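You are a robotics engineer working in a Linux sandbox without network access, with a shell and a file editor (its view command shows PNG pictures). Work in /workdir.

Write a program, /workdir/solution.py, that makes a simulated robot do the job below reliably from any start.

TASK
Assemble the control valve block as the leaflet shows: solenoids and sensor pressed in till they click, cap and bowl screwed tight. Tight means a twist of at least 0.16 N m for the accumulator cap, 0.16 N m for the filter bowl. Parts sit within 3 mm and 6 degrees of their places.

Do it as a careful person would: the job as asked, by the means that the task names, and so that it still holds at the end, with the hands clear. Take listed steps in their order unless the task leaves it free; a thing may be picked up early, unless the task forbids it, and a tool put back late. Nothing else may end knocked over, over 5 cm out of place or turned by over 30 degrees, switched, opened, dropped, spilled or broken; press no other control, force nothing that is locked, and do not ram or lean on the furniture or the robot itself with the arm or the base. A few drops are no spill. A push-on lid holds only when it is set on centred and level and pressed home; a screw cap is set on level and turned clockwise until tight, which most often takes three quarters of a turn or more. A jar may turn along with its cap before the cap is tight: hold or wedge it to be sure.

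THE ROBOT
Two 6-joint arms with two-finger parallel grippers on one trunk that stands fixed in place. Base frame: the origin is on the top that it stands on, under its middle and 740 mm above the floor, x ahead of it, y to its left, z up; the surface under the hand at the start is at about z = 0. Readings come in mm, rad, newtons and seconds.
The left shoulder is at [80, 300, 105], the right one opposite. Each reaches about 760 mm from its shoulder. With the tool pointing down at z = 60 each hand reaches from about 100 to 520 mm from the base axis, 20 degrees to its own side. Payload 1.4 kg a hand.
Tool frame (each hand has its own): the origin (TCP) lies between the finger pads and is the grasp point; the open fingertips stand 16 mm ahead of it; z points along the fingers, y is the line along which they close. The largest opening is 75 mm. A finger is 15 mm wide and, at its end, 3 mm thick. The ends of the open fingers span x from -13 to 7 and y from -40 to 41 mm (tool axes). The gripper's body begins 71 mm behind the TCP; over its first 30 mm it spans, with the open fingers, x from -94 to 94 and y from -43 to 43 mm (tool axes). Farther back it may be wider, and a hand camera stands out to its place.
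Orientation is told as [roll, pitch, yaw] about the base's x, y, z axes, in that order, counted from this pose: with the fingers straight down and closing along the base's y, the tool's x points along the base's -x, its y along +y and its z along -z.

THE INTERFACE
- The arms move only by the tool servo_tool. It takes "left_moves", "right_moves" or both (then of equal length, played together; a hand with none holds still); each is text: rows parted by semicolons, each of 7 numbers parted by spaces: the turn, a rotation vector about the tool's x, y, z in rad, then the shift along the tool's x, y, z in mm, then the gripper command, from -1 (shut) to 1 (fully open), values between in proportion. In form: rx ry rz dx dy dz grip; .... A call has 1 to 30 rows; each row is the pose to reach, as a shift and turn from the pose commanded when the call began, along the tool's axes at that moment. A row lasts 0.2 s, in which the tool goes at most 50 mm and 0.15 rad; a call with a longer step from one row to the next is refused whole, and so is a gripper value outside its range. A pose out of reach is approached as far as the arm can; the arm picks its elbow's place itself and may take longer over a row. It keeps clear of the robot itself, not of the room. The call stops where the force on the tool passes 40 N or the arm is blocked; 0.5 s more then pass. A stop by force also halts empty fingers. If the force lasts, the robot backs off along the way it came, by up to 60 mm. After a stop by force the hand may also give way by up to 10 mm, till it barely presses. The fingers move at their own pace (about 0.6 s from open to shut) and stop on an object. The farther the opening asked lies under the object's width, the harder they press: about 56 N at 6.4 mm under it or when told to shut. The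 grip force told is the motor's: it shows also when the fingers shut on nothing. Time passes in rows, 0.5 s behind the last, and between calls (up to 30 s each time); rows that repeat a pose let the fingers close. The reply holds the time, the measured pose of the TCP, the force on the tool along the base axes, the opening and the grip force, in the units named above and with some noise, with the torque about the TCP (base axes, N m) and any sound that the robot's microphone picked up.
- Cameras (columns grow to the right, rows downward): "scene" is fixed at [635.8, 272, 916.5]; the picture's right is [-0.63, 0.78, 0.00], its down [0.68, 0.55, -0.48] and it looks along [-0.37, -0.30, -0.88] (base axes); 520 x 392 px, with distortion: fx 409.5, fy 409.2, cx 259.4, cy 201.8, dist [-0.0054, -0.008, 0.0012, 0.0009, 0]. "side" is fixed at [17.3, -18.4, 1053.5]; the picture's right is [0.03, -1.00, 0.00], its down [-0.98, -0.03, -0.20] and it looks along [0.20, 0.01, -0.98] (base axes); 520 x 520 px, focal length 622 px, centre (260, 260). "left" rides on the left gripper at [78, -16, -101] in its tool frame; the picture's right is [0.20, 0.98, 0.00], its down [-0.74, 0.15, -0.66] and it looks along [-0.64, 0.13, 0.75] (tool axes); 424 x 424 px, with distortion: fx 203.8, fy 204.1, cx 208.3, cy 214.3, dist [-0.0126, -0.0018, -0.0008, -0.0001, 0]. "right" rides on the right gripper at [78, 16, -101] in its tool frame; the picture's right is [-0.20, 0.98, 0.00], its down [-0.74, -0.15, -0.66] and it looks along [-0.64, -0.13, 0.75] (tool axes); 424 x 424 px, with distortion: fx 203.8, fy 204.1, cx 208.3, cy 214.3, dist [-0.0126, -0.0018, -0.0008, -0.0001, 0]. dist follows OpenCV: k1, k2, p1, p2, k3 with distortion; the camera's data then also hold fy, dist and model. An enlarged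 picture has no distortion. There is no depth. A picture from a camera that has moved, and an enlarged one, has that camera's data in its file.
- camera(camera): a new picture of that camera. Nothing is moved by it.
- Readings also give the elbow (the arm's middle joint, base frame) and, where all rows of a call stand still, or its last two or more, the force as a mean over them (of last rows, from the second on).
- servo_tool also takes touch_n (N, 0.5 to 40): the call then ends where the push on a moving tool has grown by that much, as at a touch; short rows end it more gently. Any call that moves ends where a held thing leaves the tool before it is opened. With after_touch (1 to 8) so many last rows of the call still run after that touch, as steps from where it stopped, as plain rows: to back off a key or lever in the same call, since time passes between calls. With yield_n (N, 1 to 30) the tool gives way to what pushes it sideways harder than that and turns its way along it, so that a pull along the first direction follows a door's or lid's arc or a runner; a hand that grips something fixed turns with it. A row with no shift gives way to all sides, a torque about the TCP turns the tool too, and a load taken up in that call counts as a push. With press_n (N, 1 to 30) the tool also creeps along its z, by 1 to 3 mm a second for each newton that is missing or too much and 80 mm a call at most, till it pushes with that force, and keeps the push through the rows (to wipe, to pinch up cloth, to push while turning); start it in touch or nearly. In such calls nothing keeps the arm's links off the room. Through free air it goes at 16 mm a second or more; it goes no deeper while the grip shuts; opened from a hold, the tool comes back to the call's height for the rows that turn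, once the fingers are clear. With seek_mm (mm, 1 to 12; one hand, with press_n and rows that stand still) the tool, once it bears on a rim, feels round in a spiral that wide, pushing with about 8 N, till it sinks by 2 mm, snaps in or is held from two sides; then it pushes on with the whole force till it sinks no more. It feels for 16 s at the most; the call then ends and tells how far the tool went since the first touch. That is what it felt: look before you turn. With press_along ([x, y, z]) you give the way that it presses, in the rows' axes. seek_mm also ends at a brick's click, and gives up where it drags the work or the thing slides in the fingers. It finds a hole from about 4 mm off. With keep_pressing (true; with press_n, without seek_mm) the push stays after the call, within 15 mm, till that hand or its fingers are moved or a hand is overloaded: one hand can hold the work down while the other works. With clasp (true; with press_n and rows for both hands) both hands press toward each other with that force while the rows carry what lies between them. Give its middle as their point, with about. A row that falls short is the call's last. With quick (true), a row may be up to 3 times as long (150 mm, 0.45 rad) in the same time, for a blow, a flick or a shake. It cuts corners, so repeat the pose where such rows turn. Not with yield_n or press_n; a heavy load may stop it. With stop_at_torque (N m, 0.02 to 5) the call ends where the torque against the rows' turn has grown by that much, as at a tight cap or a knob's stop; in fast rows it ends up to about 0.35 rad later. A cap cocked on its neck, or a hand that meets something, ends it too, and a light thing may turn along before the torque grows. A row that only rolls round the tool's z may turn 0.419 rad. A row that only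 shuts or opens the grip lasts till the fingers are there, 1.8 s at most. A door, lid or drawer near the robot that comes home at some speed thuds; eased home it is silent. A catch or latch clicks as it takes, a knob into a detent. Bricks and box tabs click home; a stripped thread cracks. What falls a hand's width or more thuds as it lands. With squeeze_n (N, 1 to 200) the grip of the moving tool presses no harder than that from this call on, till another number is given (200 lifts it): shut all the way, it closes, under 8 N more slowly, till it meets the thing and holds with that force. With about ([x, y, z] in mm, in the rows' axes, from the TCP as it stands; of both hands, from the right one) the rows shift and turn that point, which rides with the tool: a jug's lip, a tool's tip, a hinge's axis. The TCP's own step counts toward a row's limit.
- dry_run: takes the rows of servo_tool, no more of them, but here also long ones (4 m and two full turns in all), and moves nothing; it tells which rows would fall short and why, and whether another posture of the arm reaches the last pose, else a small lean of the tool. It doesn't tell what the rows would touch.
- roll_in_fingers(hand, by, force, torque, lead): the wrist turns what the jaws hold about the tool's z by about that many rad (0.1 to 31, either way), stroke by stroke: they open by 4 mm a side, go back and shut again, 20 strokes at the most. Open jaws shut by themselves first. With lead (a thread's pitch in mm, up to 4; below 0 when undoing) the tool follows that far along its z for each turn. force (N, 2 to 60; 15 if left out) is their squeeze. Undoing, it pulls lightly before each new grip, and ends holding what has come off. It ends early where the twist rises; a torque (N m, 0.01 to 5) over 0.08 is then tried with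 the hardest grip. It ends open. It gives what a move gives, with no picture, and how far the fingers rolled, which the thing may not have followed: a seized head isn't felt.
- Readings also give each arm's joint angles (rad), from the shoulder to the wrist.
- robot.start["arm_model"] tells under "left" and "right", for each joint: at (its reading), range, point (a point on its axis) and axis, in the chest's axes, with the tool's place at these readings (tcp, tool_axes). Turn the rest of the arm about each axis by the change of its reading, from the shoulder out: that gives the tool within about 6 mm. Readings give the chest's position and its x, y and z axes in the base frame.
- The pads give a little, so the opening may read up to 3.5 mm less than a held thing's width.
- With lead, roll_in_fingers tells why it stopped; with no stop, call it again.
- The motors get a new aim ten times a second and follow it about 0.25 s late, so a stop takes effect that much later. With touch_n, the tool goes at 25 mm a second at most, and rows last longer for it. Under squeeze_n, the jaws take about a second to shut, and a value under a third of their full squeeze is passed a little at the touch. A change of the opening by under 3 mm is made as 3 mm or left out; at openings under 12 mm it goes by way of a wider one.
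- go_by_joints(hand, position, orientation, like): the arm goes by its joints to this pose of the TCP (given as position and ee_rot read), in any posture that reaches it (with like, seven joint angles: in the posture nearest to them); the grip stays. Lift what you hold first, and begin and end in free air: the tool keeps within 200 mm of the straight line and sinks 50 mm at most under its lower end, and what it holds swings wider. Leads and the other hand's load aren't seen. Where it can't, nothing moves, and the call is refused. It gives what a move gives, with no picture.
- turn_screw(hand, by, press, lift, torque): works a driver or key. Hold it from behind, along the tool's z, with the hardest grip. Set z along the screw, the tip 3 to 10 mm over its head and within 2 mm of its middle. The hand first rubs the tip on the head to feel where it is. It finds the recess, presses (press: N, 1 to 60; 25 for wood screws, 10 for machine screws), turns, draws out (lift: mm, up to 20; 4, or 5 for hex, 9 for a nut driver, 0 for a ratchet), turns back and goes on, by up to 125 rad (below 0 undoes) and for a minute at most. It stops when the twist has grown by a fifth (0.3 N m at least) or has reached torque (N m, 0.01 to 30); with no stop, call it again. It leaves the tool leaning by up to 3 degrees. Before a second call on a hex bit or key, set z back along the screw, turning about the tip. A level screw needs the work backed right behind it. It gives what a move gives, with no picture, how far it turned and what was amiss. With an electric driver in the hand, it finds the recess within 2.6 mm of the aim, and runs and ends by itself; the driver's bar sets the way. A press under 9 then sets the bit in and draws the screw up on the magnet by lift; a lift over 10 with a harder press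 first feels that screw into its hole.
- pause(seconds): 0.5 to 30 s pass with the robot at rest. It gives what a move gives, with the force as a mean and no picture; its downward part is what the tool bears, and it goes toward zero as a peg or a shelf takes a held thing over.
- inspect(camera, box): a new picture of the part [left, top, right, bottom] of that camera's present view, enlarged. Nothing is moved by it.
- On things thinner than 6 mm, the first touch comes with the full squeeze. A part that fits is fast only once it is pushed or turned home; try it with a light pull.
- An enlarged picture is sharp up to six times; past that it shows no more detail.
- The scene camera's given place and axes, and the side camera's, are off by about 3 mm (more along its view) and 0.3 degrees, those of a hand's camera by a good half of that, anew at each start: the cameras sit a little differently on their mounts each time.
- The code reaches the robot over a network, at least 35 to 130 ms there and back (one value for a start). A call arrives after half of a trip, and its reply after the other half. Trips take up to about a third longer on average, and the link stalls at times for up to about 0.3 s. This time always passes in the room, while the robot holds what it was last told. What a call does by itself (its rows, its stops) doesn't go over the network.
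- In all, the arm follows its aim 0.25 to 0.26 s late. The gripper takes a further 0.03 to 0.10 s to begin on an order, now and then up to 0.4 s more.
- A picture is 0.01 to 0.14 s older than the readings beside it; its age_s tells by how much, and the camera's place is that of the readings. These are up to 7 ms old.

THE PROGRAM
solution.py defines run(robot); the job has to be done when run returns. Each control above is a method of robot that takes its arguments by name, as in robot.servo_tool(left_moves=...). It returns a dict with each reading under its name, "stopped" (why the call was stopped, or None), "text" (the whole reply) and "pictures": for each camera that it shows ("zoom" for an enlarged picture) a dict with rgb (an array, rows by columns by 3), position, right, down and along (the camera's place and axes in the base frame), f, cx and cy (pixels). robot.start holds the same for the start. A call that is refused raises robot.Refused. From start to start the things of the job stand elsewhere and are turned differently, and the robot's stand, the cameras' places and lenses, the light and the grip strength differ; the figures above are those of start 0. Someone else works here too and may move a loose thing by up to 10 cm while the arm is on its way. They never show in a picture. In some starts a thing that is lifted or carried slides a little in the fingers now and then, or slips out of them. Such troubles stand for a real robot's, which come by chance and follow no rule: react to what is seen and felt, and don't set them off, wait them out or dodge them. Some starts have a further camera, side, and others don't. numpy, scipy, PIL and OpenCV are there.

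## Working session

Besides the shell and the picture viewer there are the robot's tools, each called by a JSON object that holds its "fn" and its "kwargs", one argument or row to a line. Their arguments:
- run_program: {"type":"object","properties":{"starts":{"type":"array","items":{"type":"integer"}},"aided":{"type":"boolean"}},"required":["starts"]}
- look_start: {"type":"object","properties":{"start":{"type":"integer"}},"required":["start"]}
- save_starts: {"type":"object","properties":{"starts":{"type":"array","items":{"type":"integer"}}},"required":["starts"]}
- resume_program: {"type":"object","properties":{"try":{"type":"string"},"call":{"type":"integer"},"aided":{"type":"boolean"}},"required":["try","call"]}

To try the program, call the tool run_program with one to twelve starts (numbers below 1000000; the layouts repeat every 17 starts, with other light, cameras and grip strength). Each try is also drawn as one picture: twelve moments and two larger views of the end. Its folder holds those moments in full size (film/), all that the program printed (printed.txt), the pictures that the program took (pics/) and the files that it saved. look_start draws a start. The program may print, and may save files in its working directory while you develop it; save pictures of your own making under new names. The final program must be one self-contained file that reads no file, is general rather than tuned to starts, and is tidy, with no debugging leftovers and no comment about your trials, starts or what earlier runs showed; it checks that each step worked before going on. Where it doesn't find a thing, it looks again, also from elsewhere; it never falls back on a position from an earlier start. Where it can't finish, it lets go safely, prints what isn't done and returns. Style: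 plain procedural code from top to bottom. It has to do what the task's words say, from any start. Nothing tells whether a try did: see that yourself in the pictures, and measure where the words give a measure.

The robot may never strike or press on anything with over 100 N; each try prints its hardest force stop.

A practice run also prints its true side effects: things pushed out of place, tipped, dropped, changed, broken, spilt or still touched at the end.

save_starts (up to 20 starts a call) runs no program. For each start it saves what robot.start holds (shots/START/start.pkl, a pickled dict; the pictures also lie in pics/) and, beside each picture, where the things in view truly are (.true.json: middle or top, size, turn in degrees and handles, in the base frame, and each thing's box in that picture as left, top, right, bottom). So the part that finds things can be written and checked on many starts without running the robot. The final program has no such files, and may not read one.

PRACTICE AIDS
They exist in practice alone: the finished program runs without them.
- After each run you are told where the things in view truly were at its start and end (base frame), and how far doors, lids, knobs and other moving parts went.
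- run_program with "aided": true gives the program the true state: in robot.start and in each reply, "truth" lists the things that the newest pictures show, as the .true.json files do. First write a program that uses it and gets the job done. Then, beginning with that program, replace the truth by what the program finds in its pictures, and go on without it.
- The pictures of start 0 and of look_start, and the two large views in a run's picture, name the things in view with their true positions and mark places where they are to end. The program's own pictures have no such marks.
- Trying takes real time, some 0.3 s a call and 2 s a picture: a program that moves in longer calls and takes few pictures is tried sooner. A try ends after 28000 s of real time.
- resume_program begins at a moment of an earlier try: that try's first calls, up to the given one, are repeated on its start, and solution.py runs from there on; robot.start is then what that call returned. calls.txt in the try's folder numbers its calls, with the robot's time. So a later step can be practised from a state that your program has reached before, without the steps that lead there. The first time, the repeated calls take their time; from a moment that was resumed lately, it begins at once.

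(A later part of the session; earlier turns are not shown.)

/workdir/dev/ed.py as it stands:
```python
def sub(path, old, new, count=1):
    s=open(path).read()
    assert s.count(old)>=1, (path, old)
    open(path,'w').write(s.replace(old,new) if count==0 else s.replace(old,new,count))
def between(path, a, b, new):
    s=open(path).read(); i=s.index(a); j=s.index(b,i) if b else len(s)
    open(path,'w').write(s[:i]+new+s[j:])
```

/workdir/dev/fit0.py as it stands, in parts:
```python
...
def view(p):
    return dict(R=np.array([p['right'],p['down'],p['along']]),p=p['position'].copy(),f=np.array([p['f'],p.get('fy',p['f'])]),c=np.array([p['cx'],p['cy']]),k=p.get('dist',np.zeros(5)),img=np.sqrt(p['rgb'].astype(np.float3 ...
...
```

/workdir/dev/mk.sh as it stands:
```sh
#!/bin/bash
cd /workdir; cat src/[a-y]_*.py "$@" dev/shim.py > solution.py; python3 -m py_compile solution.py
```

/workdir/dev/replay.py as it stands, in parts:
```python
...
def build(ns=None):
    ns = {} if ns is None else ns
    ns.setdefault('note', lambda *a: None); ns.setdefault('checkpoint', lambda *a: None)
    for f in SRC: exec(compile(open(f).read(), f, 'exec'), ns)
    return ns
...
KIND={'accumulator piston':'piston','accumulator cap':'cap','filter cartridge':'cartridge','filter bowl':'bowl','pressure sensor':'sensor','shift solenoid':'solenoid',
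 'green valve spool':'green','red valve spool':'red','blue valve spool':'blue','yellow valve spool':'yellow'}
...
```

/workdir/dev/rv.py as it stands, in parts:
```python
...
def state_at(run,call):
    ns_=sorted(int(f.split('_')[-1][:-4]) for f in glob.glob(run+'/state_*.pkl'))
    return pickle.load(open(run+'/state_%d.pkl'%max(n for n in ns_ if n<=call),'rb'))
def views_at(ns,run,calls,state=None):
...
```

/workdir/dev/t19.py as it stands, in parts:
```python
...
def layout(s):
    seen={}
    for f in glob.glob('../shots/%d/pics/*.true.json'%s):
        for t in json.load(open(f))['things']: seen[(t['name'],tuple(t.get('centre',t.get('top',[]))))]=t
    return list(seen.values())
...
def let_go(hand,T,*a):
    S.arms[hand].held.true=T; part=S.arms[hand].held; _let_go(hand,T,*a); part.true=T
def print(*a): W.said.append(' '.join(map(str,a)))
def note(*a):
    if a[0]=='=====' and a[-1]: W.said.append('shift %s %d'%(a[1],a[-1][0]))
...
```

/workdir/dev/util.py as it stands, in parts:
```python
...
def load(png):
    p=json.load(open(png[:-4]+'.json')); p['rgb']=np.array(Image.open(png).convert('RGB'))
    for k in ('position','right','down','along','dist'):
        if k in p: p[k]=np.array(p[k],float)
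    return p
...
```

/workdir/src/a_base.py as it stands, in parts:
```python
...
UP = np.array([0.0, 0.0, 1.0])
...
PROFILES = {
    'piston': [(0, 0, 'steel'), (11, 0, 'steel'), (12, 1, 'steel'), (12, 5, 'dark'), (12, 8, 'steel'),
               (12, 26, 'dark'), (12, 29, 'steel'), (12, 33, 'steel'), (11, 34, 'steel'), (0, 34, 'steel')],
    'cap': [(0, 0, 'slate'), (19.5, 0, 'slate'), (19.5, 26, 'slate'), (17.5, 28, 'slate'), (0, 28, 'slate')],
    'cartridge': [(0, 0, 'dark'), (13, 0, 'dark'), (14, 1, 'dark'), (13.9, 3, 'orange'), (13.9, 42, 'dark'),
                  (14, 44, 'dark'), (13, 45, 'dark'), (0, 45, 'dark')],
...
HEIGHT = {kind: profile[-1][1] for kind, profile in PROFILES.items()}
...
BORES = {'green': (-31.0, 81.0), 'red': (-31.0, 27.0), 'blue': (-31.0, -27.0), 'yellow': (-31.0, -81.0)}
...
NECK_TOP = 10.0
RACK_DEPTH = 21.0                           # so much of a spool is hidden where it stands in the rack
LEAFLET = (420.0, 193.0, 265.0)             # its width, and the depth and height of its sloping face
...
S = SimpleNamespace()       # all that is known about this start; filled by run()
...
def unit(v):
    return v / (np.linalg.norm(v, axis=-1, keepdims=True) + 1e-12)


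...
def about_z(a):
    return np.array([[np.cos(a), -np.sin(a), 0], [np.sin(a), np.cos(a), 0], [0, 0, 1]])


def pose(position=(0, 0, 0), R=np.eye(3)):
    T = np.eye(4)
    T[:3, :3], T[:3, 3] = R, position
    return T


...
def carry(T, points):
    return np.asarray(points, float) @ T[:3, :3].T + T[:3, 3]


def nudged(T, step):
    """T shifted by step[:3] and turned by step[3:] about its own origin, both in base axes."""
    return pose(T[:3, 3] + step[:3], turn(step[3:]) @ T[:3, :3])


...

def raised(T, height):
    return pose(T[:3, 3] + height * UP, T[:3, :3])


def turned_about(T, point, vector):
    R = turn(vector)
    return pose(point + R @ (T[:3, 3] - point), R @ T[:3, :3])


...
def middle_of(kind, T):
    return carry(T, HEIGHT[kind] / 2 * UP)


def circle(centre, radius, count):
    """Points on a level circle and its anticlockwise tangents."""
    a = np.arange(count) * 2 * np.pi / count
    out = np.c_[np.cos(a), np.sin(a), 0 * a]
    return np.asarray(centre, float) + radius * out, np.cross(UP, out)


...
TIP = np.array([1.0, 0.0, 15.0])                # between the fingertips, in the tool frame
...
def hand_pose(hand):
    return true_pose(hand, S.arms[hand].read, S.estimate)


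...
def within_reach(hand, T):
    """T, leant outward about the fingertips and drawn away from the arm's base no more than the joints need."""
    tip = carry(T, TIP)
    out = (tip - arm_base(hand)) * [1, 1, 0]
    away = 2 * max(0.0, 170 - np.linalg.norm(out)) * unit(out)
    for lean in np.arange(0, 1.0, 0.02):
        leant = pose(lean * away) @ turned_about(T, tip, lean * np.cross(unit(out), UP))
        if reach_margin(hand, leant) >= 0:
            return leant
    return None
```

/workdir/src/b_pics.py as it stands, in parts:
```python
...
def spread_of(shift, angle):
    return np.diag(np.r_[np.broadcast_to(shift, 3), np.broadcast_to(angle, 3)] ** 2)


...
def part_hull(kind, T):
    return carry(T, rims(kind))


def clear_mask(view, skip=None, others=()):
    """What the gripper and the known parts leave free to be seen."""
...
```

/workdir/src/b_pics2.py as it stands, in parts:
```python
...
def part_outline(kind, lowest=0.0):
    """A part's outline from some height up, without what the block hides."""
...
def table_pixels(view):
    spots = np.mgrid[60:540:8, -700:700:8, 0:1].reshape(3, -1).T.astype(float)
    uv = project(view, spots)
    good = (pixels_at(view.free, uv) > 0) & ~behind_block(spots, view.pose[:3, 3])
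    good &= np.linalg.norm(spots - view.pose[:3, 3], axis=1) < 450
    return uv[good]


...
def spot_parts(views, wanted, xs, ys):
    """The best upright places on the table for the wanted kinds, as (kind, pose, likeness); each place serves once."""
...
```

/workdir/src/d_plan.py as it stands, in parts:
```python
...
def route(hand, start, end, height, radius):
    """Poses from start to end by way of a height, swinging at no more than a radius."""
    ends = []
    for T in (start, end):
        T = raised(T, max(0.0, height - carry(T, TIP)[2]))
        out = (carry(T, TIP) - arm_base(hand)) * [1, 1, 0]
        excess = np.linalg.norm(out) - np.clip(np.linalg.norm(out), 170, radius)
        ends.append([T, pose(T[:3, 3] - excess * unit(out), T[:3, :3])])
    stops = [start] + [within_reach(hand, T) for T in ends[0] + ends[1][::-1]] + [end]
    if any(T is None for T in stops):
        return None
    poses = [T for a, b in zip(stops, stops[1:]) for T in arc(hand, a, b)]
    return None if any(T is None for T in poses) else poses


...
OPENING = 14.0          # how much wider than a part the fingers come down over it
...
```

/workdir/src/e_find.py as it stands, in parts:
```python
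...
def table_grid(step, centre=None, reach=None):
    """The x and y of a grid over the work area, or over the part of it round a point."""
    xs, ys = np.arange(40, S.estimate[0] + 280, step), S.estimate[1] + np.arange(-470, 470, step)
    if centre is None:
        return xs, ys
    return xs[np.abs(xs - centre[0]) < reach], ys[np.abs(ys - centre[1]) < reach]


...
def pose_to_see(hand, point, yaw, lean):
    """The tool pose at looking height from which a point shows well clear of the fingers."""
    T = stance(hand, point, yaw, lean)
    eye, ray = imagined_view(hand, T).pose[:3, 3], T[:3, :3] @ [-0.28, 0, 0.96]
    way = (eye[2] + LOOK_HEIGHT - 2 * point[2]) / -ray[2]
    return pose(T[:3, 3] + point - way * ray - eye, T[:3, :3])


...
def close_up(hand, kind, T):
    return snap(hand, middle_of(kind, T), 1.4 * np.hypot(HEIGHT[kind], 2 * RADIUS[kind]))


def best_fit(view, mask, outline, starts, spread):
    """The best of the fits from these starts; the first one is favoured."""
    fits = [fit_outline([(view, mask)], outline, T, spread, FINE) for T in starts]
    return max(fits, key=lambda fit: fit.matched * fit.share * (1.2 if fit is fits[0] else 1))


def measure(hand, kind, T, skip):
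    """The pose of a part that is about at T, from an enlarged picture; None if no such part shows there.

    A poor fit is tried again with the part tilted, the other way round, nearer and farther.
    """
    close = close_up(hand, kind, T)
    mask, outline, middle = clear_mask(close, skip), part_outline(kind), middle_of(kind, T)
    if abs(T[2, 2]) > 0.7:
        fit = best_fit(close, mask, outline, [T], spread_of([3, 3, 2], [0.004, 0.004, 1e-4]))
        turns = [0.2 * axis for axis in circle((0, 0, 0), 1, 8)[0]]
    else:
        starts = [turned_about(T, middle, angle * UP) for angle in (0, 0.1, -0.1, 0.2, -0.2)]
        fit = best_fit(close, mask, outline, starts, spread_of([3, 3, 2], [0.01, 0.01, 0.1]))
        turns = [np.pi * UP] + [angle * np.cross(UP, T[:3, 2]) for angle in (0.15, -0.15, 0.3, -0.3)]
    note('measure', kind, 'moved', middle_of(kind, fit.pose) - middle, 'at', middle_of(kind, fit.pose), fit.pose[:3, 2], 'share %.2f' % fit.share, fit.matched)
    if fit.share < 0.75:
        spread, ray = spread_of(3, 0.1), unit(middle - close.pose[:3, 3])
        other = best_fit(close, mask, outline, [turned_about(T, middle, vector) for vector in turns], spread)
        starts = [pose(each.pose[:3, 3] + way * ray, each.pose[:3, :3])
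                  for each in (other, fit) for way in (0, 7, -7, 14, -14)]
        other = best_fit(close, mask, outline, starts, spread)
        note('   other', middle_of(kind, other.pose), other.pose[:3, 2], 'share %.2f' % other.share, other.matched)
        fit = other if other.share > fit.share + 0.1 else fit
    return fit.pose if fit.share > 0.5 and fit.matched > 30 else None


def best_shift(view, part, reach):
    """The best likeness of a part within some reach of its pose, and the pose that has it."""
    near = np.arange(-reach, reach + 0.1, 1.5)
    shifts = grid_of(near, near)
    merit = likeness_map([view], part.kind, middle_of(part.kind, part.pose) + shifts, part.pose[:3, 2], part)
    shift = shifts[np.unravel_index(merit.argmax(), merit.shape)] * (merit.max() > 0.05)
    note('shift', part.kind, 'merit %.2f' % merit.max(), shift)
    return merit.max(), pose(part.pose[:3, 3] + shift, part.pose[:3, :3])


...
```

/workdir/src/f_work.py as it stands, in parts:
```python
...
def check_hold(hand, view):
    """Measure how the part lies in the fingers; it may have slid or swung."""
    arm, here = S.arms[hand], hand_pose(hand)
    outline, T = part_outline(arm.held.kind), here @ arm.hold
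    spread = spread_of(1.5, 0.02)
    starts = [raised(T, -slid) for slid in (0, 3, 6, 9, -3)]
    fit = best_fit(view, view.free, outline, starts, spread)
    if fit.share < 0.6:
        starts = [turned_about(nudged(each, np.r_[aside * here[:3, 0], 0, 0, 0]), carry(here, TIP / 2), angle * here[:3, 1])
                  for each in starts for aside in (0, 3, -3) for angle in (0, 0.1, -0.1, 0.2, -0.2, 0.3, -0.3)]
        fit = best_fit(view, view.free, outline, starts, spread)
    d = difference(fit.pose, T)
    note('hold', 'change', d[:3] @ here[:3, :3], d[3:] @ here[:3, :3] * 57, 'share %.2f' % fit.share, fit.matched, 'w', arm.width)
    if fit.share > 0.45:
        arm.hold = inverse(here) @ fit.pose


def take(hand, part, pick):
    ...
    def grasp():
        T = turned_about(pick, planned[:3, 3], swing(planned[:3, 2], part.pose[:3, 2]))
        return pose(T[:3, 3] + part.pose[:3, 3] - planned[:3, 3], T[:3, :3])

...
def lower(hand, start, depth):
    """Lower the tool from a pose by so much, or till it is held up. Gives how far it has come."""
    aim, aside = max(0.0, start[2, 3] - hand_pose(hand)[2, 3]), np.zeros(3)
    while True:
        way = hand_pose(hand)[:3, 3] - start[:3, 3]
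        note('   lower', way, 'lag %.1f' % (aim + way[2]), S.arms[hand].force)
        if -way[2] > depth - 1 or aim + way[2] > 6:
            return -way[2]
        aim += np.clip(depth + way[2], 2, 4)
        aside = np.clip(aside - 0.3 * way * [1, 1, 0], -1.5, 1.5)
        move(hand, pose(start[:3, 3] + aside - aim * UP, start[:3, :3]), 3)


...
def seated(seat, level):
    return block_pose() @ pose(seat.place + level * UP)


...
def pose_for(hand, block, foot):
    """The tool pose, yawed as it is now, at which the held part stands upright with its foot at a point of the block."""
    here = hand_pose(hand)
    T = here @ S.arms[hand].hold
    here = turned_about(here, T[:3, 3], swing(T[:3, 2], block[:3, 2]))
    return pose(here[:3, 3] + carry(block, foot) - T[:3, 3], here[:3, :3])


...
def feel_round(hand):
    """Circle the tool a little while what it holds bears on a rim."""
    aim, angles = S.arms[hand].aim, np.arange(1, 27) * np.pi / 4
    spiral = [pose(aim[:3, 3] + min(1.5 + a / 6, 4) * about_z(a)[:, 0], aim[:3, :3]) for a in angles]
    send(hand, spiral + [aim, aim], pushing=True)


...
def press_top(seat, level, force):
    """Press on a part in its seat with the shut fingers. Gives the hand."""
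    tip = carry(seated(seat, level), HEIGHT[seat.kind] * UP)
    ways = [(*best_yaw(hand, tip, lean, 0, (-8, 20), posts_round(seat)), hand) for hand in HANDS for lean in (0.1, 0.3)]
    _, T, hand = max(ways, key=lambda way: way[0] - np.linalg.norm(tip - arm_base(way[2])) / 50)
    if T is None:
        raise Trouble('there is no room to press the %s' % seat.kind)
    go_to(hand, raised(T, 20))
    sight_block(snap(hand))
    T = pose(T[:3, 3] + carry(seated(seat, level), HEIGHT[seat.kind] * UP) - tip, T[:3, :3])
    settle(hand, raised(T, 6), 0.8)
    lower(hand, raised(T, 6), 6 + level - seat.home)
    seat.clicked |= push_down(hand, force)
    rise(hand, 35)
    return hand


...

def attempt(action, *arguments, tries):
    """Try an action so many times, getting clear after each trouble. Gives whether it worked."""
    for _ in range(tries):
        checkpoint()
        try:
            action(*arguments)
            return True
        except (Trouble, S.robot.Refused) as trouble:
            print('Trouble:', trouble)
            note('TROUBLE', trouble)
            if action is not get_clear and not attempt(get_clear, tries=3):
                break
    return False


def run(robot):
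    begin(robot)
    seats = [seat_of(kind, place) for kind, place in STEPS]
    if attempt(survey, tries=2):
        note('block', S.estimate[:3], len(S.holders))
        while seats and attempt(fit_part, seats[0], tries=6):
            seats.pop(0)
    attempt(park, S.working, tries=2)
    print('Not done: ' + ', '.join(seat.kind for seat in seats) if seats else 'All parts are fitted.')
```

View /tmp/sp.png

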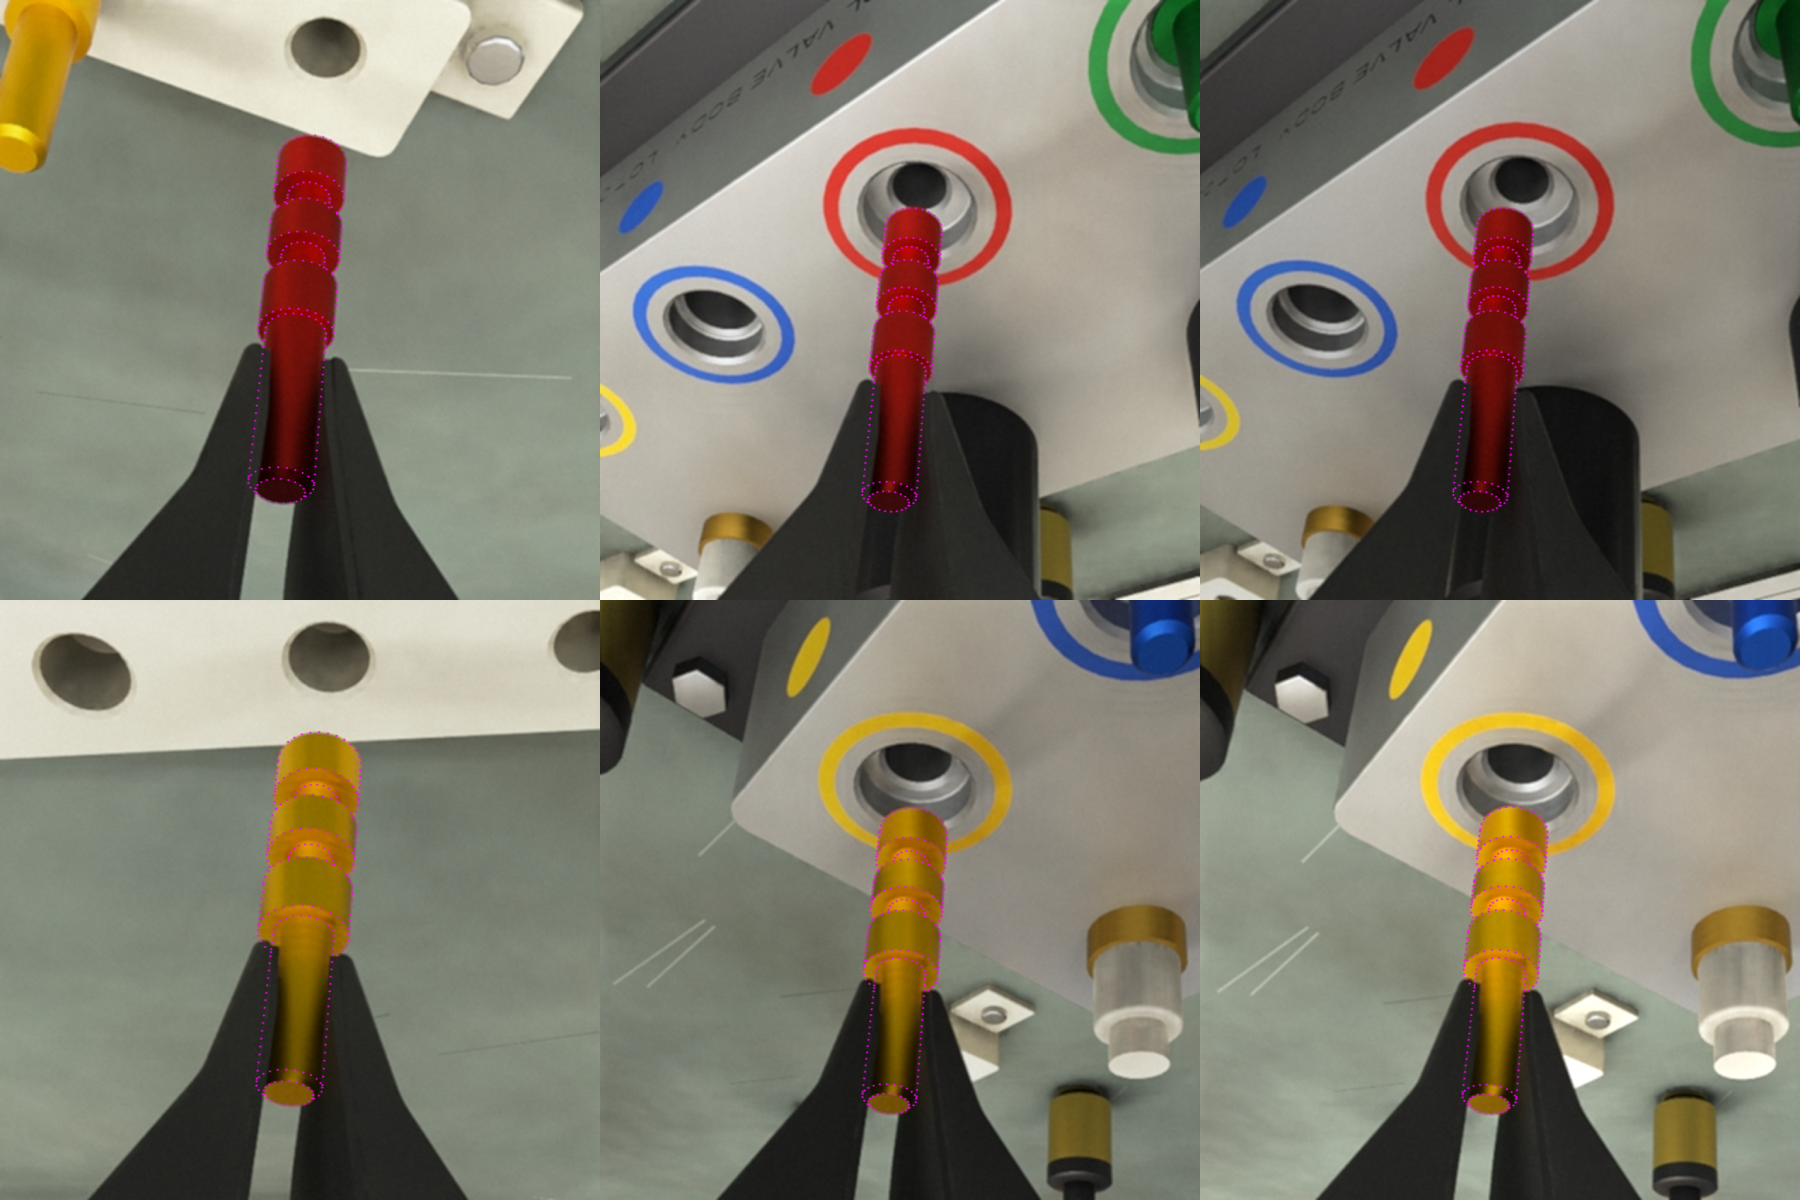

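```bash
cd /workdir; PYTHONPATH=dev python3 - <<'E'
from ed import *
sub('src/a_base.py','RACK_DEPTH = 21.0','RACK_DEPTH = 15.0')
between('src/e_find.py','    close = close_up(hand, kind, T)\n','def best_shift','''    close, middle = close_up(hand, kind, T), middle_of(kind, T)
    mask, ray = clear_mask(close, skip), unit(middle - close.pose[:3, 3])
    outline = part_outline(kind, RACK_DEPTH * (kind in BORES and T[2, 2] > 0.7))
    if abs(T[2, 2]) > 0.7:
        starts = [shifted(T, way * unit(ray * [1, 1, 0])) for way in (0, 3, -3)]
        fit = best_fit(close, mask, outline, starts, spread_of([3, 3, 2], [0.004, 0.004, 1e-4]))
        turns = [0.2 * axis for axis in circle((0, 0, 0), 1, 8)[0]]
    else:
        starts = [turned_about(shifted(T, way * T[:3, 2]), middle, angle * UP)
                  for way in (0, 3, -3) for angle in (0, 0.1, -0.1, 0.2, -0.2)]
        fit = best_fit(close, mask, outline, starts, spread_of([3, 3, 2], [0.01, 0.01, 0.1]))
        turns = [np.pi * UP] + [angle * np.cross(UP, T[:3, 2]) for angle in (0.15, -0.15, 0.3, -0.3)]
    note('measure', kind, 'moved', middle_of(kind, fit.pose) - middle, 'at', middle_of(kind, fit.pose), fit.pose[:3, 2], 'share %.2f' % fit.share, fit.matched)
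    if fit.share < 0.8:
        spread = spread_of(3, 0.1)
        other = best_fit(close, mask, outline, [turned_about(T, middle, vector) for vector in turns], spread)
        starts = [shifted(each.pose, way * ray) for each in (other, fit) for way in (0, 7, -7, 14, -14)]
        other = best_fit(close, mask, outline, starts, spread)
        note('   other', middle_of(kind, other.pose), other.pose[:3, 2], 'share %.2f' % other.share, other.matched)
        fit = other if other.share > fit.share + 0.1 else fit
    return fit.pose if fit.share > 0.55 and fit.matched > 30 else None


''')
sub('src/a_base.py','''def raised(T, height):
    return pose(T[:3, 3] + height * UP, T[:3, :3])
''','''def shifted(T, step):
    return pose(T[:3, 3] + step, T[:3, :3])


def raised(T, height):
    return shifted(T, height * UP)
''')
sub('src/a_base.py','leant = pose(lean * away) @ turned_about(T, tip, lean * np.cross(unit(out), UP))','leant = shifted(turned_about(T, tip, lean * np.cross(unit(out), UP)), lean * away)')
sub('src/d_plan.py','pose(T[:3, 3] - excess * unit(out), T[:3, :3])','shifted(T, -excess * unit(out))')
sub('src/e_find.py','return pose(T[:3, 3] + point - way * ray - eye, T[:3, :3])','return shifted(T, point - way * ray - eye)')
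sub('src/e_find.py','pose(part.pose[:3, 3] + shift, part.pose[:3, :3])','shifted(part.pose, shift)')
f='src/f_work.py'
sub(f,'return pose(T[:3, 3] + part.pose[:3, 3] - planned[:3, 3], T[:3, :3])','return shifted(T, part.pose[:3, 3] - planned[:3, 3])')
sub(f,'pose(start[:3, 3] + aside - aim * UP, start[:3, :3])','shifted(start, aside - aim * UP)')
sub(f,'pose(here[:3, 3] + carry(block, foot) - T[:3, 3], here[:3, :3])','shifted(here, carry(block, foot) - T[:3, 3])')
sub(f,'pose(aim[:3, 3] + min(1.5 + a / 6, 4) * about_z(a)[:, 0], aim[:3, :3])','shifted(aim, min(1.5 + a / 6, 4) * about_z(a)[:, 0])')
sub(f,'pose(T[:3, 3] + carry(seated(seat, level), HEIGHT[seat.kind] * UP) - tip, T[:3, :3])','shifted(T, carry(seated(seat, level), HEIGHT[seat.kind] * UP) - tip)')
sub(f,'''    if fit.share < 0.6:
        starts = [turned_about(nudged(each, np.r_[aside * here[:3, 0], 0, 0, 0]), carry(here, TIP / 2), angle * here[:3, 1])
                  for each in starts for aside in (0, 3, -3) for angle in (0, 0.1, -0.1, 0.2, -0.2, 0.3, -0.3)]
        fit = best_fit(view, view.free, outline, starts, spread)
''','''    if fit.share < 0.7:
        starts = [turned_about(shifted(each, aside * here[:3, 0]), carry(here, TIP / 2), angle * here[:3, 1])
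                  for each in starts for aside in (0, 3, -3) for angle in (0, 0.1, -0.1, 0.2, -0.2, 0.3, -0.3)]
        other = best_fit(view, view.free, outline, starts, spread)
        fit = other if other.share > fit.share + 0.08 else fit
''')
sub(f,'    if fit.share > 0.45:\n        arm.hold','    if fit.share > 0.5:\n        arm.hold')
sub(f,'''def attempt(action''','''def put_down_here(hand):
    """The last resort for what a hand still holds: lower it till it rests on something, and let go."""
    arm, here = S.arms[hand], hand_pose(hand)
    lower(hand, here, part_hull(arm.held.kind, here @ arm.hold)[:, 2].min() + 5)
    let_go(hand, hand_pose(hand) @ arm.hold, OPENING)


def attempt(action''')
sub(f,'''    attempt(park, S.working, tries=2)
''','''    if S.arms[S.working].held is not None:
        attempt(put_down_here, S.working, tries=1)
    attempt(park, S.working, tries=2)
''')
E
cd dev; cat > t26.py <<'E'
"""survey detection on recorded runs against the layout's truth"""
from rv import *
import t19
ns=build(globals())
np.set_printoptions(precision=2,suppress=True,linewidth=250)
for run in sys.argv[1:]:
    first=sorted(int(f.split('_')[-1][:-4]) for f in glob.glob(run+'/state_*.pkl'))[1]
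    log=pickle.load(open(run+'/log.pkl','rb')); calls=[n for n,name,*_ in log if name=='camera' and n<=first][2:]
    vs=views_at(ns,run,calls,state_at(run,first)); S.parts=[]
    views=[v for v in vs.values() if len(table_pixels(v))>60]
    truth=[(KIND[t['name']],np.array(t['centre'][:2])) for t in t19.layout(int(run.split('start')[-1])%17) if t['name'] in KIND]
    print(run,len(views),' '.join('%s %.2f%s'%(k[:4],m,'' if min(np.linalg.norm(T[:2,3]-c) for kk,c in truth if kk==k)<10 else '!!!') for k,T,m in spot_parts(views,list(PROFILES)+['solenoid']*3,*table_grid(3))))
    print('   before',' '.join('%s %s'%(l.split()[2][:4],l.split()[-1]) for l in open(run+'/notes.txt') if 'spotted' in l))
E
(python3 t26.py ../runs/019* > /tmp/a.txt 2>&1 & python3 t26.py ../runs/016* > /tmp/b.txt 2>&1; wait); cat /tmp/a.txt /tmp/b.txt
```

```text
../runs/019_start18 23 bowl 0.58 cart 0.57 sole 0.56 sole 0.55 sole 0.55 blue 0.52 cap 0.52 yell 0.52 gree 0.49 red 0.47 sens 0.45 sole 0.43 pist 0.41
   before cart 0.58 bowl 0.58 sole 0.55 sole 0.53 sole 0.53 cap 0.52 blue 0.49 gree 0.49 red 0.48 yell 0.45 sens 0.44 sole 0.43 pist 0.41
../runs/019_start21 23 cart 0.62 bowl 0.61 sole 0.53 cap 0.53 blue 0.52 sole 0.51 gree 0.49 red 0.48 yell 0.48 sens 0.47 sole 0.44 sole 0.43 pist 0.37
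   before cart 0.62 bowl 0.61 sole 0.53 sole 0.53 yell 0.51 blue 0.50 cap 0.50 red 0.49 sens 0.48 gree 0.47 sole 0.46 sole 0.43 pist 0.37
../runs/019_start23 25 bowl 0.64 cart 0.59 sole 0.52 sole 0.51 sole 0.49 cap 0.47 blue 0.47 red 0.46 gree 0.46 sole 0.45 sens 0.42 pist 0.40 yell 0.37
   before bowl 0.62 cart 0.58 sole 0.54 sole 0.52 sole 0.52 red 0.47 gree 0.46 sole 0.44 blue 0.43 sens 0.42 cap 0.42 yell 0.41 pist 0.38
../runs/019_start28 20 cart 0.64 gree 0.60 sole 0.57 bowl 0.57 cap 0.53 blue 0.53 sole 0.52 yell 0.51 sole 0.51 sens 0.50 sole 0.46 red 0.44 pist 0.40
   before cart 0.63 gree 0.60 sole 0.57 bowl 0.57 cap 0.53 sole 0.52 yell 0.52 blue 0.51 sole 0.49 sens 0.47 sole 0.47 red 0.45 pist 0.40
../runs/016_start0 29 bowl 0.65 cart 0.59 sole 0.59 sole 0.52 sole 0.50 blue 0.50 cap 0.47 gree 0.44 sens 0.43 sole 0.43 red 0.39 yell 0.33 pist 0.22
   before 
../runs/016_start3 25 cart 0.56 bowl 0.55 sole 0.55 red 0.53 gree 0.52 sole 0.50 sole 0.50 cap 0.50 blue 0.45 yell 0.43 sole 0.43 pist 0.42 sens 0.38
   before 
../runs/016_start5 24 cart 0.58 bowl 0.58 sole 0.55 blue 0.55 cap 0.50 gree 0.47 yell 0.47 sole 0.46 sole 0.46 red 0.45 sole 0.44 sens 0.40 pist 0.39
   before 
../runs/016_start8 26 sole 0.59 cart 0.59 bowl 0.56 gree 0.55 sole 0.51 blue 0.51 yell 0.49 sole 0.46 red 0.45 pist 0.42 cap 0.39 sole 0.39 sens 0.16!!!
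   before 
```

```bash
cd /workdir; dev/mk.sh; cd dev; python3 t19.py 6 11 0 0 0
```

```text
6 left 0 rows 2092 4s 
7 left 0 rows 1909 3s 
8 left 0 rows 1992 3s 
9 left 0 rows 1972 3s 
10 left 0 rows 2043 4s 
```

{"fn": "run_program", "kwargs": {
  "starts": [27,40,25,30,29,33,19,32]
}}

```text
start 27: the program ran to its end; ended at 1192 s after 818 calls; force stops 0; side effects: none; picture: runs/020_start27/film.png
truly, at the start (base frame, mm): green valve spool middle [232.0, 125.0, 28.0], turned 71.0 degrees; red valve spool middle [260.0, 175.0, 32.0], turned -90.0 degrees; blue valve spool middle [420.0, -9.0, 28.0], turned 155.0 degrees; yellow valve spool middle [260.0, 135.0, 32.0], turned -90.0 degrees; accumulator piston middle [175.0, -98.0, 17.0], turned 144.0 degrees; filter cartridge middle [87.0, 26.0, 23.0], turned -35.0 degrees; shift solenoid middle [161.0, -205.0, 27.0], turned 106.0 degrees; shift solenoid middle [91.0, -455.0, 27.0], turned 106.0 degrees; shift solenoid middle [322.0, -325.0, 27.0], turned -52.0 degrees; shift solenoid middle [376.0, -519.0, 27.0], turned 36.0 degrees; accumulator cap middle [73.0, -95.0, 14.0], turned 4.0 degrees; filter bowl middle [358.0, 110.0, 26.0], turned -156.0 degrees; pressure sensor middle [232.0, -388.0, 22.0], turned -117.0 degrees; leaflet middle [602.0, -66.0, 133.0], turned -78.0 degrees; small seal box middle [635.0, -570.0, 24.0], turned -92.0 degrees; small seal bin middle [653.0, -570.0, 38.0], turned -91.0 degrees
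truly, at the end (base frame, mm): green valve spool middle [278.0, -69.0, 44.0], turned 101.0 degrees; red valve spool middle [278.0, -123.0, 44.0], turned -123.0 degrees; blue valve spool middle [278.0, -177.0, 44.0], turned 163.0 degrees; yellow valve spool middle [278.0, -231.0, 44.0], turned -138.0 degrees; accumulator piston middle [340.0, -75.0, 61.0], turned 122.0 degrees; filter cartridge middle [340.0, -158.0, 79.0], turned 75.0 degrees; shift solenoid middle [278.0, -69.0, 77.0], turned 145.0 degrees; shift solenoid middle [278.0, -177.0, 77.0], turned -97.0 degrees; shift solenoid middle [278.0, -123.0, 77.0], turned 1.0 degrees; shift solenoid middle [278.0, -231.0, 77.0], turned 139.0 degrees; accumulator cap middle [340.0, -75.0, 70.0], turned -78.0 degrees; filter bowl middle [340.0, -158.0, 82.0], turned 177.0 degrees; pressure sensor middle [340.0, -232.0, 66.0], turned -60.0 degrees; small seal box middle [635.0, -570.0, 24.0], turned -92.0 degrees; small seal bin middle [653.0, -570.0, 38.0], turned -91.0 degrees
Trouble: the green is not where it was
All parts are fitted.

start 40: the program ran to its end; ended at 1268 s after 865 calls; force stops 0; side effects: none; picture: runs/020_start40/film.png
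truly, at the start (base frame, mm): green valve spool middle [373.0, -29.0, 28.0], turned 106.0 degrees; red valve spool middle [210.0, 225.0, 32.0], turned -90.0 degrees; blue valve spool middle [154.0, 59.0, 28.0], turned 123.0 degrees; yellow valve spool middle [210.0, 185.0, 32.0], turned -90.0 degrees; accumulator piston middle [382.0, -189.0, 17.0], turned -16.0 degrees; filter cartridge middle [356.0, 70.0, 23.0], turned 48.0 degrees; shift solenoid middle [213.0, -439.0, 27.0], turned 33.0 degrees; shift solenoid middle [372.0, -107.0, 27.0], turned 106.0 degrees; shift solenoid middle [70.0, -131.0, 27.0], turned 172.0 degrees; shift solenoid middle [223.0, -310.0, 27.0], turned -68.0 degrees; accumulator cap middle [92.0, 79.0, 14.0], turned -29.0 degrees; filter bowl middle [350.0, 185.0, 26.0], turned -160.0 degrees; pressure sensor middle [127.0, -250.0, 22.0], turned 3.0 degrees; leaflet middle [563.0, -163.0, 133.0], turned -105.0 degrees; small seal box middle [585.0, -520.0, 24.0], turned -92.0 degrees; small seal bin middle [603.0, -520.0, 38.0], turned -91.0 degrees
truly, at the end (base frame, mm): green valve spool middle [228.0, -19.0, 44.0], turned 89.0 degrees; red valve spool middle [228.0, -73.0, 44.0], turned -154.0 degrees; blue valve spool middle [228.0, -127.0, 44.0], turned 78.0 degrees; yellow valve spool middle [228.0, -181.0, 44.0], turned -127.0 degrees; accumulator piston middle [290.0, -25.0, 61.0], turned 15.0 degrees; filter cartridge middle [290.0, -108.0, 79.0], turned 53.0 degrees; shift solenoid middle [228.0, -181.0, 77.0], turned 143.0 degrees; shift solenoid middle [228.0, -19.0, 77.0], turned 139.0 degrees; shift solenoid middle [228.0, -73.0, 77.0], turned 174.0 degrees; shift solenoid middle [228.0, -127.0, 77.0], turned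 15.0 degrees; accumulator cap middle [290.0, -25.0, 70.0], turned 75.0 degrees; filter bowl middle [290.0, -108.0, 82.0], turned 161.0 degrees; pressure sensor middle [290.0, -182.0, 66.0], turned -32.0 degrees; small seal box middle [585.0, -520.0, 24.0], turned -92.0 degrees; small seal bin middle [603.0, -520.0, 38.0], turned -91.0 degrees; small plug box middle [585.0, -650.0, 24.0], turned -90.0 degrees
Trouble: the right hand is held up
Trouble: the right hand is held up
Trouble: the right hand is held up
All parts are fitted.

start 25: the program ran to its end; ended at 1140 s after 800 calls; force stops 0; side effects: none; picture: runs/020_start25/film.png
truly, at the start (base frame, mm): green valve spool middle [405.0, 198.0, 28.0], turned -21.0 degrees; red valve spool middle [260.0, 275.0, 32.0], turned -90.0 degrees; blue valve spool middle [382.0, 235.0, 28.0], turned 150.0 degrees; yellow valve spool middle [260.0, 235.0, 32.0], turned -90.0 degrees; accumulator piston middle [197.0, 77.0, 17.0], turned -82.0 degrees; filter cartridge middle [423.0, 76.0, 23.0], turned 134.0 degrees; shift solenoid middle [159.0, -49.0, 27.0], turned -168.0 degrees; shift solenoid middle [319.0, -322.0, 27.0], turned -95.0 degrees; shift solenoid middle [228.0, -267.0, 27.0], turned -24.0 degrees; shift solenoid middle [308.0, -260.0, 27.0], turned -173.0 degrees; accumulator cap middle [139.0, 137.0, 14.0], turned -140.0 degrees; filter bowl middle [533.0, 325.0, 26.0], turned -63.0 degrees; small seal box middle [635.0, -470.0, 24.0], turned -92.0 degrees; small seal bin middle [653.0, -470.0, 38.0], turned -91.0 degrees; leaflet middle [594.0, 0.0, 133.0], turned -82.0 degrees; small plug box middle [635.0, -600.0, 24.0], turned -90.0 degrees
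truly, at the end (base frame, mm): red valve spool middle [278.0, -23.0, 44.0], turned -147.0 degrees; blue valve spool middle [278.0, -77.0, 44.0], turned 100.0 degrees; yellow valve spool middle [278.0, -131.0, 44.0], turned -136.0 degrees; filter cartridge middle [340.0, -58.0, 79.0], turned 114.0 degrees; shift solenoid middle [278.0, 31.0, 77.0], turned -146.0 degrees; shift solenoid middle [278.0, -131.0, 77.0], turned -20.0 degrees; shift solenoid middle [278.0, -77.0, 77.0], turned 43.0 degrees; shift solenoid middle [278.0, -23.0, 77.0], turned -105.0 degrees; accumulator cap middle [340.0, 25.0, 70.0], turned -171.0 degrees; filter bowl middle [340.0, -58.0, 82.0], turned -107.0 degrees; pressure sensor middle [340.0, -132.0, 66.0], turned -49.0 degrees; small seal box middle [635.0, -470.0, 24.0], turned -92.0 degrees; small plug box middle [635.0, -600.0, 24.0], turned -90.0 degrees; small seal bin middle [653.0, -470.0, 38.0], turned -91.0 degrees
Trouble: the bowl is not where it was
All parts are fitted.

start 30: the program ran to its end; ended at 1114 s after 810 calls; force stops 0; side effects: none; picture: runs/020_start30/film.png
truly, at the start (base frame, mm): green valve spool middle [404.0, 234.0, 28.0], turned 156.0 degrees; red valve spool middle [260.0, 275.0, 32.0], turned -90.0 degrees; blue valve spool middle [125.0, 207.0, 28.0], turned -13.0 degrees; yellow valve spool middle [260.0, 235.0, 32.0], turned -90.0 degrees; accumulator piston middle [427.0, -110.0, 17.0], turned 8.0 degrees; filter cartridge middle [464.0, -58.0, 23.0], turned 88.0 degrees; shift solenoid middle [113.0, -98.0, 27.0], turned -136.0 degrees; shift solenoid middle [460.0, -352.0, 27.0], turned -33.0 degrees; shift solenoid middle [152.0, 11.0, 27.0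], turned -172.0 degrees; shift solenoid middle [164.0, -62.0, 27.0], turned -95.0 degrees; accumulator cap middle [377.0, 285.0, 14.0], turned -66.0 degrees; filter bowl middle [200.0, 203.0, 26.0], turned -12.0 degrees; pressure sensor middle [416.0, -64.0, 22.0], turned -41.0 degrees; small seal box middle [635.0, -470.0, 24.0], turned -92.0 degrees; leaflet middle [623.0, -63.0, 133.0], turned -83.0 degrees; small seal bin middle [653.0, -470.0, 38.0], turned -91.0 degrees
truly, at the end (base frame, mm): green valve spool middle [278.0, 31.0, 44.0], turned 117.0 degrees; red valve spool middle [278.0, -23.0, 44.0], turned -155.0 degrees; blue valve spool middle [278.0, -77.0, 44.0], turned -82.0 degrees; yellow valve spool middle [278.0, -131.0, 44.0], turned -134.0 degrees; accumulator piston middle [340.0, 25.0, 61.0], turned -29.0 degrees; filter cartridge middle [340.0, -58.0, 79.0], turned 98.0 degrees; shift solenoid middle [278.0, -77.0, 77.0], turned -141.0 degrees; shift solenoid middle [278.0, -131.0, 77.0], turned 38.0 degrees; shift solenoid middle [278.0, 31.0, 77.0], turned -151.0 degrees; shift solenoid middle [278.0, -23.0, 77.0], turned -102.0 degrees; accumulator cap middle [340.0, 25.0, 70.0], turned -74.0 degrees; filter bowl middle [340.0, -58.0, 82.0], turned -55.0 degrees; pressure sensor middle [340.0, -132.0, 66.0], turned -94.0 degrees; small seal box middle [635.0, -470.0, 24.0], turned -92.0 degrees; small plug box middle [635.0, -600.0, 24.0], turned -90.0 degrees; small seal bin middle [653.0, -470.0, 38.0], turned -91.0 degrees
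All parts are fitted.

start 29: the program ran to its end; ended at 210 s after 144 calls; force stops 0; side effects: none; picture: runs/020_start29/film.png
truly, at the start (base frame, mm): green valve spool middle [415.0, -155.0, 28.0], turned -47.0 degrees; red valve spool middle [260.0, 175.0, 32.0], turned -90.0 degrees; blue valve spool middle [339.0, 106.0, 28.0], turned -38.0 degrees; yellow valve spool middle [260.0, 135.0, 32.0], turned -90.0 degrees; accumulator piston middle [111.0, 185.0, 17.0], turned 35.0 degrees; filter cartridge middle [459.0, 206.0, 23.0], turned 4.0 degrees; shift solenoid middle [125.0, -168.0, 27.0], turned 163.0 degrees; shift solenoid middle [481.0, -398.0, 27.0], turned -70.0 degrees; shift solenoid middle [169.0, -434.0, 27.0], turned 96.0 degrees; shift solenoid middle [453.0, -234.0, 27.0], turned 59.0 degrees; accumulator cap middle [144.0, 69.0, 14.0], turned 139.0 degrees; filter bowl middle [447.0, 125.0, 26.0], turned 25.0 degrees; pressure sensor middle [251.0, -370.0, 22.0], turned 98.0 degrees; leaflet middle [633.0, -130.0, 133.0], turned -82.0 degrees; small seal box middle [635.0, -570.0, 24.0], turned -92.0 degrees; small seal bin middle [653.0, -570.0, 38.0], turned -91.0 degrees
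truly, at the end (base frame, mm): green valve spool middle [415.0, -155.0, 28.0], turned -47.0 degrees; red valve spool middle [260.0, 175.0, 32.0], turned -90.0 degrees; blue valve spool middle [339.0, 106.0, 28.0], turned -38.0 degrees; yellow valve spool middle [260.0, 135.0, 32.0], turned -90.0 degrees; accumulator piston middle [111.0, 185.0, 17.0], turned 35.0 degrees; filter cartridge middle [459.0, 206.0, 23.0], turned 4.0 degrees; shift solenoid middle [125.0, -168.0, 27.0], turned 163.0 degrees; shift solenoid middle [481.0, -398.0, 27.0], turned -70.0 degrees; shift solenoid middle [169.0, -434.0, 27.0], turned 96.0 degrees; accumulator cap middle [144.0, 69.0, 14.0], turned 139.0 degrees; filter bowl middle [447.0, 125.0, 26.0], turned 25.0 degrees; pressure sensor middle [251.0, -370.0, 22.0], turned 98.0 degrees; small seal box middle [635.0, -570.0, 24.0], turned -92.0 degrees; small seal bin middle [653.0, -570.0, 38.0], turned -91.0 degrees
Trouble: the left hand is held up
Trouble: the left hand is held up
Trouble: the left hand is held up
Trouble: the left hand is held up
Trouble: the left hand is held up
Trouble: the left hand is held up
Not done: piston, cap, cartridge, bowl, sensor, green, red, blue, yellow, solenoid, solenoid, solenoid, solenoid

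start 33: the program ran to its end; ended at 1146 s after 824 calls; force stops 0; side effects: none; picture: runs/020_start33/film.png
truly, at the start (base frame, mm): green valve spool middle [105.0, 457.0, 28.0], turned -83.0 degrees; red valve spool middle [260.0, 475.0, 32.0], turned -90.0 degrees; blue valve spool middle [383.0, 457.0, 28.0], turned 74.0 degrees; yellow valve spool middle [260.0, 435.0, 32.0], turned -90.0 degrees; accumulator piston middle [468.0, 279.0, 17.0], turned -28.0 degrees; filter cartridge middle [150.0, 182.0, 23.0], turned -60.0 degrees; shift solenoid middle [307.0, -185.0, 27.0], turned -173.0 degrees; shift solenoid middle [107.0, 11.0, 27.0], turned 160.0 degrees; shift solenoid middle [340.0, -29.0, 27.0], turned -109.0 degrees; shift solenoid middle [139.0, -131.0, 27.0], turned -3.0 degrees; accumulator cap middle [373.0, 360.0, 14.0], turned -139.0 degrees; filter bowl middle [167.0, 509.0, 26.0], turned -170.0 degrees; pressure sensor middle [198.0, 14.0, 22.0], turned -146.0 degrees; small seal box middle [635.0, -270.0, 24.0], turned -92.0 degrees; small plug box middle [635.0, -400.0, 24.0], turned -90.0 degrees; small seal bin middle [653.0, -270.0, 38.0], turned -91.0 degrees
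truly, at the end (base frame, mm): green valve spool middle [278.0, 231.0, 44.0], turned 160.0 degrees; red valve spool middle [278.0, 177.0, 44.0], turned 173.0 degrees; blue valve spool middle [278.0, 123.0, 44.0], turned -1.0 degrees; yellow valve spool middle [278.0, 69.0, 44.0], turned -170.0 degrees; accumulator piston middle [340.0, 225.0, 61.0], turned -31.0 degrees; filter cartridge middle [340.0, 142.0, 79.0], turned -71.0 degrees; shift solenoid middle [278.0, 69.0, 77.0], turned -128.0 degrees; shift solenoid middle [278.0, 177.0, 77.0], turned -123.0 degrees; shift solenoid middle [278.0, 231.0, 77.0], turned -87.0 degrees; shift solenoid middle [278.0, 123.0, 77.0], turned 12.0 degrees; accumulator cap middle [340.0, 225.0, 70.0], turned -165.0 degrees; filter bowl middle [340.0, 142.0, 82.0], turned 98.0 degrees; pressure sensor middle [340.0, 68.0, 66.0], turned -121.0 degrees; small plug box middle [635.0, -400.0, 24.0], turned -90.0 degrees; small plug bin middle [653.0, -400.0, 38.0], turned -89.0 degrees
All parts are fitted.

start 19: the program ran to its end; ended at 1138 s after 824 calls; force stops 0; side effects: none; picture: runs/020_start19/film.png
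truly, at the start (base frame, mm): green valve spool middle [445.0, 89.0, 28.0], turned -59.0 degrees; red valve spool middle [260.0, 375.0, 32.0], turned -90.0 degrees; blue valve spool middle [336.0, 274.0, 28.0], turned -1.0 degrees; yellow valve spool middle [260.0, 335.0, 32.0], turned -90.0 degrees; accumulator piston middle [178.0, 152.0, 17.0], turned -48.0 degrees; filter cartridge middle [526.0, 359.0, 23.0], turned 41.0 degrees; shift solenoid middle [335.0, -129.0, 27.0], turned -61.0 degrees; shift solenoid middle [432.0, -57.0, 27.0], turned -170.0 degrees; shift solenoid middle [103.0, -43.0, 27.0], turned 63.0 degrees; shift solenoid middle [91.0, -147.0, 27.0], turned 106.0 degrees; accumulator cap middle [442.0, 38.0, 14.0], turned -95.0 degrees; filter bowl middle [335.0, 453.0, 26.0], turned 145.0 degrees; pressure sensor middle [179.0, 41.0, 22.0], turned 3.0 degrees; small seal box middle [635.0, -370.0, 24.0], turned -92.0 degrees; small seal bin middle [653.0, -370.0, 38.0], turned -91.0 degrees; leaflet middle [594.0, -27.0, 133.0], turned -87.0 degrees
truly, at the end (base frame, mm): green valve spool middle [278.0, 131.0, 44.0], turned -68.0 degrees; red valve spool middle [278.0, 77.0, 44.0], turned -156.0 degrees; blue valve spool middle [278.0, 23.0, 44.0], turned -49.0 degrees; yellow valve spool middle [278.0, -31.0, 44.0], turned -158.0 degrees; accumulator piston middle [340.0, 125.0, 61.0], turned -53.0 degrees; filter cartridge middle [340.0, 42.0, 79.0], turned -9.0 degrees; shift solenoid middle [278.0, 23.0, 77.0], turned -41.0 degrees; shift solenoid middle [278.0, 131.0, 77.0], turned -121.0 degrees; shift solenoid middle [278.0, 77.0, 77.0], turned -17.0 degrees; shift solenoid middle [278.0, -31.0, 77.0], turned 136.0 degrees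; accumulator cap middle [340.0, 125.0, 70.0], turned -41.0 degrees; filter bowl middle [340.0, 42.0, 82.0], turned 73.0 degrees; pressure sensor middle [340.0, -32.0, 66.0], turned -14.0 degrees; small plug box middle [635.0, -500.0, 24.0], turned -90.0 degrees; small seal box middle [635.0, -370.0, 24.0], turned -92.0 degrees; small plug bin middle [653.0, -500.0, 38.0], turned -89.0 degrees
All parts are fitted.

start 32: the program ran to its end; ended at 1129 s after 818 calls; force stops 0; side effects: none; picture: runs/020_start32/film.png
truly, at the start (base frame, mm): green valve spool middle [135.0, 437.0, 28.0], turned -20.0 degrees; red valve spool middle [260.0, 375.0, 32.0], turned -90.0 degrees; blue valve spool middle [328.0, -152.0, 28.0], turned -7.0 degrees; yellow valve spool middle [260.0, 335.0, 32.0], turned -90.0 degrees; accumulator piston middle [353.0, 249.0, 17.0], turned 99.0 degrees; filter cartridge middle [458.0, 50.0, 23.0], turned 0.0 degrees; shift solenoid middle [201.0, 88.0, 27.0], turned -53.0 degrees; shift solenoid middle [310.0, -102.0, 27.0], turned -165.0 degrees; shift solenoid middle [112.0, -143.0, 27.0], turned 110.0 degrees; shift solenoid middle [462.0, -219.0, 27.0], turned -39.0 degrees; accumulator cap middle [433.0, 355.0, 14.0], turned 0.0 degrees; filter bowl middle [453.0, 144.0, 26.0], turned 33.0 degrees; pressure sensor middle [233.0, 2.0, 22.0], turned -46.0 degrees; small seal box middle [635.0, -370.0, 24.0], turned -92.0 degrees; small seal bin middle [653.0, -370.0, 38.0], turned -91.0 degrees; small plug box middle [635.0, -500.0, 24.0], turned -90.0 degrees
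truly, at the end (base frame, mm): red valve spool middle [278.0, 77.0, 44.0], turned -148.0 degrees; blue valve spool middle [278.0, 23.0, 44.0], turned -9.0 degrees; yellow valve spool middle [278.0, -31.0, 44.0], turned -152.0 degrees; accumulator piston middle [340.0, 125.0, 61.0], turned 77.0 degrees; filter cartridge middle [340.0, 42.0, 79.0], turned 24.0 degrees; shift solenoid middle [278.0, 131.0, 77.0], turned -69.0 degrees; shift solenoid middle [278.0, 77.0, 77.0], turned 164.0 degrees; shift solenoid middle [278.0, 23.0, 77.0], turned 122.0 degrees; shift solenoid middle [278.0, -31.0, 77.0], turned 16.0 degrees; accumulator cap middle [340.0, 125.0, 70.0], turned -40.0 degrees; filter bowl middle [340.0, 42.0, 82.0], turned 21.0 degrees; pressure sensor middle [340.0, -32.0, 66.0], turned -2.0 degrees; small plug box middle [635.0, -500.0, 24.0], turned -90.0 degrees; small seal box middle [635.0, -370.0, 24.0], turned -92.0 degrees; small plug bin middle [653.0, -500.0, 38.0], turned -89.0 degrees
All parts are fitted.
```

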